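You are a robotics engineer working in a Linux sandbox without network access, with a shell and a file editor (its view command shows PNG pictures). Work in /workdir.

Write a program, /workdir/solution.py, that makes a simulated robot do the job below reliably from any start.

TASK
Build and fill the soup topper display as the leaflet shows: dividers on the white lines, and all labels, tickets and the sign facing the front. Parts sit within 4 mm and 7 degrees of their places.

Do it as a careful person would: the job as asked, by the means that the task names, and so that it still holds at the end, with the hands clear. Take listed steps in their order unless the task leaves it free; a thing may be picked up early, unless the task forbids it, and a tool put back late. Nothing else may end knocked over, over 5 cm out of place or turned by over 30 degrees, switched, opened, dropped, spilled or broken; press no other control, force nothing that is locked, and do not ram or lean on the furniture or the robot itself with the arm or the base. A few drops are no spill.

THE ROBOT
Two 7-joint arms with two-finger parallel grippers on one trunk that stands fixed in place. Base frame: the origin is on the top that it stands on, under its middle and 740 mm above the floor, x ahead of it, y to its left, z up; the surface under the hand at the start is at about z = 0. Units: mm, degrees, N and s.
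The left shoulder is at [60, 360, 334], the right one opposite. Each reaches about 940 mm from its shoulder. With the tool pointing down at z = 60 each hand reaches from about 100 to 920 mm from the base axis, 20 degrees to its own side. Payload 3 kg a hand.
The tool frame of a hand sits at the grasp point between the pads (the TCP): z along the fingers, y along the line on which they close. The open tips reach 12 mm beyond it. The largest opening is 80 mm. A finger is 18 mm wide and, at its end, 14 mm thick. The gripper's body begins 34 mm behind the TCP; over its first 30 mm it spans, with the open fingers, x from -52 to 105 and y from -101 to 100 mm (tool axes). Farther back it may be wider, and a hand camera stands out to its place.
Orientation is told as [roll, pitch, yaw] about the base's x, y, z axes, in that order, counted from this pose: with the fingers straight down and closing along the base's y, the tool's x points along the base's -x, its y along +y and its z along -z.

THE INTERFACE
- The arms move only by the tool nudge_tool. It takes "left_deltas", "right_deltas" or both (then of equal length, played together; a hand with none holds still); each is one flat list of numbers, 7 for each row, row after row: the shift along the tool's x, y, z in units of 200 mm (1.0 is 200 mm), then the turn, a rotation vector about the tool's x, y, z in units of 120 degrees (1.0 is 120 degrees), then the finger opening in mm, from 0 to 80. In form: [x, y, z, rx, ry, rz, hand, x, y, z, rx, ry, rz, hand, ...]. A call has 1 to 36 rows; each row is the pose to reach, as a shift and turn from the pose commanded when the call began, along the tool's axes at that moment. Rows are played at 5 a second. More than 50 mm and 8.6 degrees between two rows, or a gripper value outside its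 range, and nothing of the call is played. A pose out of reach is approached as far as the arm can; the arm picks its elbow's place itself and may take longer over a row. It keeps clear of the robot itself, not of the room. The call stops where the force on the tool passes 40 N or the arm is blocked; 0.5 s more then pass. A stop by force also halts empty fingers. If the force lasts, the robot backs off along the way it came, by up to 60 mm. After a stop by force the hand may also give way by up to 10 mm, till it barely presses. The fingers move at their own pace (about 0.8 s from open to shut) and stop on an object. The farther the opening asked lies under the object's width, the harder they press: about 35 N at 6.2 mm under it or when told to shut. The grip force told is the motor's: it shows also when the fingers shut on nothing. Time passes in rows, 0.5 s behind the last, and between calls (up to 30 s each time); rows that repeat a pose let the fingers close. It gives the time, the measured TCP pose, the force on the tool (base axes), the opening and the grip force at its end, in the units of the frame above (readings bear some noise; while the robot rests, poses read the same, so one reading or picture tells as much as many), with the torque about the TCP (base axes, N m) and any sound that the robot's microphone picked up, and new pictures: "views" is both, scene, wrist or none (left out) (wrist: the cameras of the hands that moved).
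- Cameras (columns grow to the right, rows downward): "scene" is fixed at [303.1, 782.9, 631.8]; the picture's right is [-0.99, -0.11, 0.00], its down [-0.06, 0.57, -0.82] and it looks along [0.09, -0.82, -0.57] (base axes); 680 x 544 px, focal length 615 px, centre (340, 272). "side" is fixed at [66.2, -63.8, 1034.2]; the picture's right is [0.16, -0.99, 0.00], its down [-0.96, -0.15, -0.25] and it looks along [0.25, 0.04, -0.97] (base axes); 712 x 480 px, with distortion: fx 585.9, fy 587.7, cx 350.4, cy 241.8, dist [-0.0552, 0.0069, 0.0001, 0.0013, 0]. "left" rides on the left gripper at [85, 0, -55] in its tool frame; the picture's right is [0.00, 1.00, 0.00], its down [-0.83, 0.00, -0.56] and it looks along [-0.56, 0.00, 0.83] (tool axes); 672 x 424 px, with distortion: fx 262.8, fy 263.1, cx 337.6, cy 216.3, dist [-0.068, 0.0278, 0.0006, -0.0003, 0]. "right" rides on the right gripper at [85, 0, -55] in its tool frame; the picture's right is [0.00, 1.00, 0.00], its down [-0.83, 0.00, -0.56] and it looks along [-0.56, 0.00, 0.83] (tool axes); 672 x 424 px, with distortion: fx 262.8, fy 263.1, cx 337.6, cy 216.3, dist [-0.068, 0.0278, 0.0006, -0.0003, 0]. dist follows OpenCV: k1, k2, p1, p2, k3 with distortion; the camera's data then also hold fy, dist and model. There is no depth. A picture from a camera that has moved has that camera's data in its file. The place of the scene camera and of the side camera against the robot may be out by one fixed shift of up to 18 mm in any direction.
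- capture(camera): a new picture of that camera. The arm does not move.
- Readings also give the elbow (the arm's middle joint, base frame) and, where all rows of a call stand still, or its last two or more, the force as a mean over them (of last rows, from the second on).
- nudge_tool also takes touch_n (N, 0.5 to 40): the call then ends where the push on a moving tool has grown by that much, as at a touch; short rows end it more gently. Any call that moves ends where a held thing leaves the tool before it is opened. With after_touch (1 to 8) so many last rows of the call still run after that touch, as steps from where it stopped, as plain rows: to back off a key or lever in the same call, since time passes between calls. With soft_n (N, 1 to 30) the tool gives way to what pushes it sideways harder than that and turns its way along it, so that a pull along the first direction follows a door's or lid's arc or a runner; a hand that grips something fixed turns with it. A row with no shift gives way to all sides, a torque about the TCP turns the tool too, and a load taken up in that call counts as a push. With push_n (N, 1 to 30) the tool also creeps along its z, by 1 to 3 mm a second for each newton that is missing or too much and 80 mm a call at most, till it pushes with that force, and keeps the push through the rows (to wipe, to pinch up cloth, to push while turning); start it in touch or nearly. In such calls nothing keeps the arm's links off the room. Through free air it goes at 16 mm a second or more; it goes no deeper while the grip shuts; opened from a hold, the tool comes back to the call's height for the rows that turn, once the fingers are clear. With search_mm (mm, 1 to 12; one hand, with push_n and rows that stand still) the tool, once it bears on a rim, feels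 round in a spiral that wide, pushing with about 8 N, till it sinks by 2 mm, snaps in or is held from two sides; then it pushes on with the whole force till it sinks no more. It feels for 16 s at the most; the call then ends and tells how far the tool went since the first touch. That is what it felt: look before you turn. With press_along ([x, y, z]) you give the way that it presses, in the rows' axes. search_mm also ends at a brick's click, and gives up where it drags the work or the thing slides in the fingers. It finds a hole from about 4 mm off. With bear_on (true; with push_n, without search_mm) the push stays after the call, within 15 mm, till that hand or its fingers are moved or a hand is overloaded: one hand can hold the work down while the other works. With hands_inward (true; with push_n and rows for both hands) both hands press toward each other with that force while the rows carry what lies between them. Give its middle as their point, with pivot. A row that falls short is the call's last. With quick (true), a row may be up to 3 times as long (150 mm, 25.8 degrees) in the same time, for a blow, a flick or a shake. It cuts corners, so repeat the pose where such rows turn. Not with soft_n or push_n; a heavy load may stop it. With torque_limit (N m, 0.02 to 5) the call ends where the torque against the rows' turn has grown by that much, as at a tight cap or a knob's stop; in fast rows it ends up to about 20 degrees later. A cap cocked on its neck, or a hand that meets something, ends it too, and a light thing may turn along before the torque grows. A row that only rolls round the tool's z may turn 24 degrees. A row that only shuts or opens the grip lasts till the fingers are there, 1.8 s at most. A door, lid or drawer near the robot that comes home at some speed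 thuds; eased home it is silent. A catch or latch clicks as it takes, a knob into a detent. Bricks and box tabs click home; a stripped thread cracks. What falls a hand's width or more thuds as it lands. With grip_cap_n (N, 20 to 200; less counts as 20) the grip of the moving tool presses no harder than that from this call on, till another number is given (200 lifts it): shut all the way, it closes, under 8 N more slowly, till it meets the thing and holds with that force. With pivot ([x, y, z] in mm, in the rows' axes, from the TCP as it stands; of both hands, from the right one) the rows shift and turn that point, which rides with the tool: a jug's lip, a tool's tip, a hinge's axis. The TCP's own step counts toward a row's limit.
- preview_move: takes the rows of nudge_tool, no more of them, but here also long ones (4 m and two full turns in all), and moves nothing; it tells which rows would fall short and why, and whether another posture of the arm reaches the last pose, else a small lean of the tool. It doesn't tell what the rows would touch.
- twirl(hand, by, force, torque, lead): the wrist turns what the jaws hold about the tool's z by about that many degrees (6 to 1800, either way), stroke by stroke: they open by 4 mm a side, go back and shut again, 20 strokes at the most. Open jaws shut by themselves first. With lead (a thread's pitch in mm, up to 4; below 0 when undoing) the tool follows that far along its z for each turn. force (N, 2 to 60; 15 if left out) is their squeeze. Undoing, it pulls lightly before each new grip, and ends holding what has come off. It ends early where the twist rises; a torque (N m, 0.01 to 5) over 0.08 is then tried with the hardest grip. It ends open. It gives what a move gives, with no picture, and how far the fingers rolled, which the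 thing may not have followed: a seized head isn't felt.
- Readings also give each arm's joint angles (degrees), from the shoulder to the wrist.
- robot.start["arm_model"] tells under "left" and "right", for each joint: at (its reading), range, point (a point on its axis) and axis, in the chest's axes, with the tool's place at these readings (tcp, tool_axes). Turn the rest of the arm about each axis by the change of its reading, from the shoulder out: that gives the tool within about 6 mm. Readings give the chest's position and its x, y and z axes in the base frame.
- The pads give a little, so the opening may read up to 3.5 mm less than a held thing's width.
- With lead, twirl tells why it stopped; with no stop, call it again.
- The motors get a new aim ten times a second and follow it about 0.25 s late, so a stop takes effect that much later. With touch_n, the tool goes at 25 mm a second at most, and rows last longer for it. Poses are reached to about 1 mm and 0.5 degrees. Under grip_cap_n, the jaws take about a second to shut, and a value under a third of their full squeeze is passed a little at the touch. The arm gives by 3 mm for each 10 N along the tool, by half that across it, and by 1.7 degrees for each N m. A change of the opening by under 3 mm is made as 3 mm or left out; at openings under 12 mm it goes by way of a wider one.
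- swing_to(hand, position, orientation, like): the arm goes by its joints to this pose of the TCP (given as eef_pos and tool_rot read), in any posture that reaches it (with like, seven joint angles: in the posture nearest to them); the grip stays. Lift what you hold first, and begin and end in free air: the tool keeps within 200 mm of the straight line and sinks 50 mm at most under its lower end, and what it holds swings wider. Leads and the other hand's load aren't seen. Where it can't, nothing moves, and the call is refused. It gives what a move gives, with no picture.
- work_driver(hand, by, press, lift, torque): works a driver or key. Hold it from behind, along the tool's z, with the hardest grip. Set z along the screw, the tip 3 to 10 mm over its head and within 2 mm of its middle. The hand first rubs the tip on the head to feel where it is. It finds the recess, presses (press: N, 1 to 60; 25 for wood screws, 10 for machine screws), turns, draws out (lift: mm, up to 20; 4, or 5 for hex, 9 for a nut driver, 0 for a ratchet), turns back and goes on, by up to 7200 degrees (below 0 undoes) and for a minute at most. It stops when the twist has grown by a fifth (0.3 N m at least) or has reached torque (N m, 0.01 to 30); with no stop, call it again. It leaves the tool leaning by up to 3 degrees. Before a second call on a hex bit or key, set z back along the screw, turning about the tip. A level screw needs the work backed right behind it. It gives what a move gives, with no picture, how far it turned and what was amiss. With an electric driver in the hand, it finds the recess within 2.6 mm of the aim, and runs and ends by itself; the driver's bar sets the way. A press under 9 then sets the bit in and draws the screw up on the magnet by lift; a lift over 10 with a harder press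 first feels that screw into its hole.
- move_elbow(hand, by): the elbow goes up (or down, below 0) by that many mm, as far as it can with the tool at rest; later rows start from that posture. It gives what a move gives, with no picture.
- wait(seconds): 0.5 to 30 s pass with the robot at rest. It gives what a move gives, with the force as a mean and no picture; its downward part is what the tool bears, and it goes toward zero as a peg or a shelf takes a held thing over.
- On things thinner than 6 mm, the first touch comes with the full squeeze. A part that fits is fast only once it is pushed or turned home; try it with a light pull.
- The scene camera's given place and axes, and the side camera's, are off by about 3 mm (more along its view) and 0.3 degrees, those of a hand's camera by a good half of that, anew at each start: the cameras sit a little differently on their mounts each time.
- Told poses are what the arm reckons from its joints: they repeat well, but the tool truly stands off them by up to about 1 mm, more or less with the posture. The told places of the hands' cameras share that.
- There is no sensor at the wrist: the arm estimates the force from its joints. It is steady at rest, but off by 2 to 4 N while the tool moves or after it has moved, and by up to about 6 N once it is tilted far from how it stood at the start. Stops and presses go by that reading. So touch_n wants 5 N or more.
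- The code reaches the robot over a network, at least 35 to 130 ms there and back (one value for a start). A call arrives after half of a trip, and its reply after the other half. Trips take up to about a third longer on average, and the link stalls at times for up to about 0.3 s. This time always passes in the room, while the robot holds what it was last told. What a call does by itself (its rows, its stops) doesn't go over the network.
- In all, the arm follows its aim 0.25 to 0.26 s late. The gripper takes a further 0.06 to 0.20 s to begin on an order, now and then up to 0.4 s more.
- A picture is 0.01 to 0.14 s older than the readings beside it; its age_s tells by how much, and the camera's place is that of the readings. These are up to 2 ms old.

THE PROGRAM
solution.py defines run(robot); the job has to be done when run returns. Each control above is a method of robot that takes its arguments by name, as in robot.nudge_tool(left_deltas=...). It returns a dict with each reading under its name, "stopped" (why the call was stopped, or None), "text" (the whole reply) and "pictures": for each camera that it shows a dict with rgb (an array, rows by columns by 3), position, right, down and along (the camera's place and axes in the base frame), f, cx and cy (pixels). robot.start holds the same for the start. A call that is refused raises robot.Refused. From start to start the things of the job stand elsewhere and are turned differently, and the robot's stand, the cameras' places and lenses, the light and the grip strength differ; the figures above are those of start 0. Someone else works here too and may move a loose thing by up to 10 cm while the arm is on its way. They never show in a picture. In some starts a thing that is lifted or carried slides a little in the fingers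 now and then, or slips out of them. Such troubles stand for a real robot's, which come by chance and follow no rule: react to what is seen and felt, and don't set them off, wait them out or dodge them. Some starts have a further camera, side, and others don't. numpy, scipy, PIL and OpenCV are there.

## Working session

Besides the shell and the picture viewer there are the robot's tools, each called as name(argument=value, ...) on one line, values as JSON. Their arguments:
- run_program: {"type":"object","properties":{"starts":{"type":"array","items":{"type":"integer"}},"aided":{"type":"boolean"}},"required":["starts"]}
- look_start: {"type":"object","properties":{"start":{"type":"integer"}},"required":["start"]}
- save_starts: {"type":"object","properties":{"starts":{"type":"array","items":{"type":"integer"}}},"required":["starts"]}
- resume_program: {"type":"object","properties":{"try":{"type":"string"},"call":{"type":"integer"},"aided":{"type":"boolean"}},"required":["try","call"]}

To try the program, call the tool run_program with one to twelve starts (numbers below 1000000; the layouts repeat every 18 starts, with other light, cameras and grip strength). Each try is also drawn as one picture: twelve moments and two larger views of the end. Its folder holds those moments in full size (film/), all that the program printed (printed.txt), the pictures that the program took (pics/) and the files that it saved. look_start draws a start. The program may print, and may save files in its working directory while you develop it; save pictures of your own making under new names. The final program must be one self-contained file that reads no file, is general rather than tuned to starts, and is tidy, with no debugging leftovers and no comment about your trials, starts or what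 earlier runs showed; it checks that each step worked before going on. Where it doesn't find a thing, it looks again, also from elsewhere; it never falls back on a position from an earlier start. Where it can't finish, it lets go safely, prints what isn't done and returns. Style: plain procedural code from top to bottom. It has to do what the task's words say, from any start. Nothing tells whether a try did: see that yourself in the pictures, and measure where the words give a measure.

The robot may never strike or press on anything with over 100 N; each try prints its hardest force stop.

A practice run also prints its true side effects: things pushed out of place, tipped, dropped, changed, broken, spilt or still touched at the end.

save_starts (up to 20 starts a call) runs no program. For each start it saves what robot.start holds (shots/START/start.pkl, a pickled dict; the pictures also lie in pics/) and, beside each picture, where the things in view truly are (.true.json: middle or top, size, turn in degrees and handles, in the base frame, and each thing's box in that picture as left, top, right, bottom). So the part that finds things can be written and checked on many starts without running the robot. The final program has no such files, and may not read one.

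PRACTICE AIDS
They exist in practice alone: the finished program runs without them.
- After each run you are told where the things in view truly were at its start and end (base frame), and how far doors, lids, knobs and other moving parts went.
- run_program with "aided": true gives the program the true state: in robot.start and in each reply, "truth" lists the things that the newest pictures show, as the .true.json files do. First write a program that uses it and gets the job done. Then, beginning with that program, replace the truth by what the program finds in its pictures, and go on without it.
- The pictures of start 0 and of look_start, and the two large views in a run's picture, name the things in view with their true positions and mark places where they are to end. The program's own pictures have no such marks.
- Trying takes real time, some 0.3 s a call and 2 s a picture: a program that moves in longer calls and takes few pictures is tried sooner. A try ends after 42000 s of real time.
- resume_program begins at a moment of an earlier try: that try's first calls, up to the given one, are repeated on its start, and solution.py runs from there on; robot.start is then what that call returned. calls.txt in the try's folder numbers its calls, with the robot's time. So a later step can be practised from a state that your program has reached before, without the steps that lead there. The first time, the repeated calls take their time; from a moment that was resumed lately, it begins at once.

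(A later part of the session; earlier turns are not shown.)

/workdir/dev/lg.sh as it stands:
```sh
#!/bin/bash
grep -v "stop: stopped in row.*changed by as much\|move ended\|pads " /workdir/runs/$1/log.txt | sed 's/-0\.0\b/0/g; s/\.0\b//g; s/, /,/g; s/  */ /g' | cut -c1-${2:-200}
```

run_program(starts=[36,38,22,23], aided=true)

```text
start 36: the program ran to its end; ended at 1199 s after 766 calls; force stops 0; side effects: none; picture: runs/028_start36/film.png
truly, at the start (base frame, mm): lane divider middle [386.0, 326.0, 29.0], turned -103.0 degrees; lane divider middle [376.0, 285.0, 29.0], turned -103.0 degrees; lane divider middle [366.0, 245.0, 29.0], turned -103.0 degrees; lane divider middle [356.0, 204.0, 29.0], turned -103.0 degrees; header sign middle [469.0, 242.0, 83.0], turned -103.0 degrees; herb salt carton middle [168.0, -29.0, 31.0], turned -150.0 degrees; herb salt carton middle [475.0, -167.0, 31.0], turned 131.0 degrees; green price ticket middle [276.0, 288.0, 30.0], turned -103.0 degrees; crouton carton middle [248.0, -295.0, 46.0], turned 62.0 degrees; crouton carton middle [300.0, -197.0, 46.0], turned 105.0 degrees; yellow price ticket middle [290.0, 349.0, 30.0], turned -103.0 degrees; chili oil bottle middle [573.0, -309.0, 53.0], turned 93.0 degrees; chili oil bottle middle [113.0, -164.0, 53.0], turned 137.0 degrees; red price ticket middle [261.0, 227.0, 30.0], turned -103.0 degrees; leaflet middle [632.0, 41.0, 133.0], turned -91.0 degrees; parts block middle [371.0, 265.0, 18.0], turned -103.0 degrees
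truly, at the end (base frame, mm): lane divider middle [367.0, -64.0, 31.0], turned -90.0 degrees; lane divider middle [367.0, -28.0, 31.0], turned -90.0 degrees; lane divider middle [368.0, 32.0, 31.0], turned -90.0 degrees; lane divider middle [368.0, 80.0, 31.0], turned -90.0 degrees; header sign middle [443.0, 8.0, 85.0], turned -90.0 degrees; herb salt carton middle [346.0, -45.0, 43.0], turned -90.0 degrees; herb salt carton middle [389.0, -46.0, 43.0], turned -90.0 degrees; green price ticket middle [289.0, -45.0, 32.0], turned -90.0 degrees; crouton carton middle [346.0, 2.0, 58.0], turned -90.0 degrees; crouton carton middle [389.0, 2.0, 58.0], turned -90.0 degrees; yellow price ticket middle [289.0, 2.0, 32.0], turned -90.0 degrees; chili oil bottle middle [345.0, 56.0, 65.0], turned -45.0 degrees; chili oil bottle middle [389.0, 57.0, 65.0], turned -89.0 degrees; red price ticket middle [289.0, 56.0, 32.0], turned -90.0 degrees; drying board middle [248.0, 800.0, 20.0], turned -90.0 degrees

start 38: the program ran to its end; ended at 2143 s after 1264 calls; force stops 0; side effects: none; picture: runs/028_start38/film.png
truly, at the start (base frame, mm): lane divider middle [288.0, 349.0, 29.0], turned -56.0 degrees; lane divider middle [311.0, 314.0, 29.0], turned -56.0 degrees; lane divider middle [335.0, 279.0, 29.0], turned -56.0 degrees; lane divider middle [358.0, 244.0, 29.0], turned -56.0 degrees; header sign middle [407.0, 352.0, 83.0], turned -56.0 degrees; herb salt carton middle [575.0, -325.0, 31.0], turned -23.0 degrees; herb salt carton middle [211.0, -137.0, 31.0], turned -152.0 degrees; green price ticket middle [241.0, 243.0, 30.0], turned -56.0 degrees; crouton carton middle [367.0, -137.0, 46.0], turned -167.0 degrees; crouton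 carton middle [199.0, -235.0, 46.0], turned 144.0 degrees; yellow price ticket middle [206.0, 295.0, 30.0], turned -56.0 degrees; chili oil bottle middle [421.0, -335.0, 53.0], turned -172.0 degrees; chili oil bottle middle [319.0, -335.0, 53.0], turned -77.0 degrees; red price ticket middle [276.0, 190.0, 30.0], turned -56.0 degrees; leaflet middle [593.0, 35.0, 133.0], turned -88.0 degrees; display base middle [368.0, 8.0, 20.0], turned -90.0 degrees
truly, at the end (base frame, mm): lane divider middle [368.0, -64.0, 31.0], turned -90.0 degrees; lane divider middle [368.0, -28.0, 31.0], turned -90.0 degrees; lane divider middle [368.0, 32.0, 31.0], turned -90.0 degrees; lane divider middle [368.0, 80.0, 31.0], turned -90.0 degrees; header sign middle [443.0, 8.0, 85.0], turned -90.0 degrees; herb salt carton middle [389.0, -46.0, 43.0], turned -90.0 degrees; herb salt carton middle [348.0, -46.0, 43.0], turned -90.0 degrees; green price ticket middle [289.0, -46.0, 32.0], turned -90.0 degrees; crouton carton middle [389.0, 3.0, 58.0], turned -90.0 degrees; crouton carton middle [347.0, 2.0, 58.0], turned -90.0 degrees; yellow price ticket middle [289.0, 2.0, 32.0], turned -91.0 degrees; chili oil bottle middle [390.0, 57.0, 65.0], turned -89.0 degrees; chili oil bottle middle [346.0, 55.0, 65.0], turned -91.0 degrees; red price ticket middle [289.0, 56.0, 32.0], turned -90.0 degrees; drying board middle [248.0, 800.0, 20.0], turned -90.0 degrees

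start 22: the program ran to its end; ended at 1207 s after 656 calls; force stops 0; side effects: none; picture: runs/028_start22/film.png
truly, at the start (base frame, mm): lane divider middle [315.0, 309.0, 29.0], turned -94.0 degrees; lane divider middle [312.0, 267.0, 29.0], turned -94.0 degrees; lane divider middle [309.0, 225.0, 29.0], turned -94.0 degrees; lane divider middle [306.0, 183.0, 29.0], turned -94.0 degrees; header sign middle [411.0, 239.0, 83.0], turned -94.0 degrees; herb salt carton middle [514.0, -332.0, 31.0], turned -87.0 degrees; herb salt carton middle [399.0, -321.0, 31.0], turned -29.0 degrees; green price ticket middle [213.0, 252.0, 30.0], turned -94.0 degrees; crouton carton middle [208.0, -311.0, 46.0], turned 161.0 degrees; crouton carton middle [306.0, -343.0, 46.0], turned 135.0 degrees; yellow price ticket middle [217.0, 315.0, 30.0], turned -94.0 degrees; chili oil bottle middle [392.0, -223.0, 53.0], turned 13.0 degrees; chili oil bottle middle [275.0, 41.0, 53.0], turned 2.0 degrees; red price ticket middle [209.0, 190.0, 30.0], turned -94.0 degrees; leaflet middle [641.0, 103.0, 133.0], turned -87.0 degrees; display base middle [418.0, 8.0, 20.0], turned -90.0 degrees
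truly, at the end (base frame, mm): lane divider middle [417.0, -27.0, 31.0], turned -90.0 degrees; lane divider middle [417.0, 33.0, 31.0], turned -90.0 degrees; lane divider middle [418.0, 80.0, 31.0], turned 90.0 degrees; lane divider middle [419.0, -64.0, 31.0], turned 90.0 degrees; header sign middle [494.0, 8.0, 85.0], turned -90.0 degrees; herb salt carton middle [439.0, -46.0, 43.0], turned -90.0 degrees; herb salt carton middle [397.0, -46.0, 43.0], turned -90.0 degrees; green price ticket middle [339.0, -45.0, 32.0], turned -90.0 degrees; crouton carton middle [397.0, 4.0, 58.0], turned -90.0 degrees; crouton carton middle [440.0, 3.0, 58.0], turned -90.0 degrees; yellow price ticket middle [339.0, 2.0, 32.0], turned -90.0 degrees; chili oil bottle middle [439.0, 57.0, 65.0], turned -90.0 degrees; chili oil bottle middle [397.0, 57.0, 65.0], turned -58.0 degrees; red price ticket middle [339.0, 56.0, 32.0], turned -90.0 degrees; drying board middle [298.0, 800.0, 20.0], turned -90.0 degrees; cover plate middle [243.0, 840.0, 15.0], turned -90.0 degrees
Not done: chili bottle (the chili bottle cannot be reached)

start 23: the program ran to its end; ended at 1771 s after 1127 calls; force stops 0; side effects: none; picture: runs/028_start23/film.png
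truly, at the start (base frame, mm): lane divider middle [298.0, 305.0, 29.0], turned -64.0 degrees; lane divider middle [316.0, 267.0, 29.0], turned -64.0 degrees; lane divider middle [334.0, 230.0, 29.0], turned -64.0 degrees; lane divider middle [353.0, 192.0, 29.0], turned -64.0 degrees; header sign middle [416.0, 292.0, 83.0], turned -64.0 degrees; herb salt carton middle [226.0, -106.0, 31.0], turned -129.0 degrees; herb salt carton middle [327.0, -287.0, 31.0], turned -123.0 degrees; green price ticket middle [237.0, 206.0, 30.0], turned -64.0 degrees; crouton carton middle [320.0, -485.0, 46.0], turned -130.0 degrees; crouton carton middle [105.0, -223.0, 46.0], turned 158.0 degrees; yellow price ticket middle [210.0, 263.0, 30.0], turned -64.0 degrees; chili oil bottle middle [401.0, -398.0, 53.0], turned 138.0 degrees; chili oil bottle middle [317.0, -190.0, 53.0], turned 106.0 degrees; red price ticket middle [265.0, 149.0, 30.0], turned -64.0 degrees; leaflet middle [613.0, -151.0, 133.0], turned -96.0 degrees; parts block middle [325.0, 248.0, 18.0], turned -64.0 degrees
truly, at the end (base frame, mm): lane divider middle [367.0, -115.0, 31.0], turned -90.0 degrees; lane divider middle [368.0, -78.0, 31.0], turned 90.0 degrees; lane divider middle [367.0, -18.0, 31.0], turned -90.0 degrees; lane divider middle [367.0, 30.0, 31.0], turned -90.0 degrees; header sign middle [443.0, -42.0, 85.0], turned -90.0 degrees; herb salt carton middle [390.0, -96.0, 43.0], turned -91.0 degrees; herb salt carton middle [346.0, -97.0, 43.0], turned -90.0 degrees; green price ticket middle [288.0, -96.0, 32.0], turned -90.0 degrees; crouton carton middle [389.0, -48.0, 58.0], turned -90.0 degrees; crouton carton middle [345.0, -49.0, 58.0], turned -90.0 degrees; yellow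 price ticket middle [288.0, -48.0, 32.0], turned -90.0 degrees; chili oil bottle middle [344.0, 6.0, 65.0], turned -91.0 degrees; chili oil bottle middle [389.0, 6.0, 65.0], turned -90.0 degrees; red price ticket middle [288.0, 6.0, 32.0], turned -90.0 degrees; drying board middle [248.0, 750.0, 20.0], turned -90.0 degrees
```

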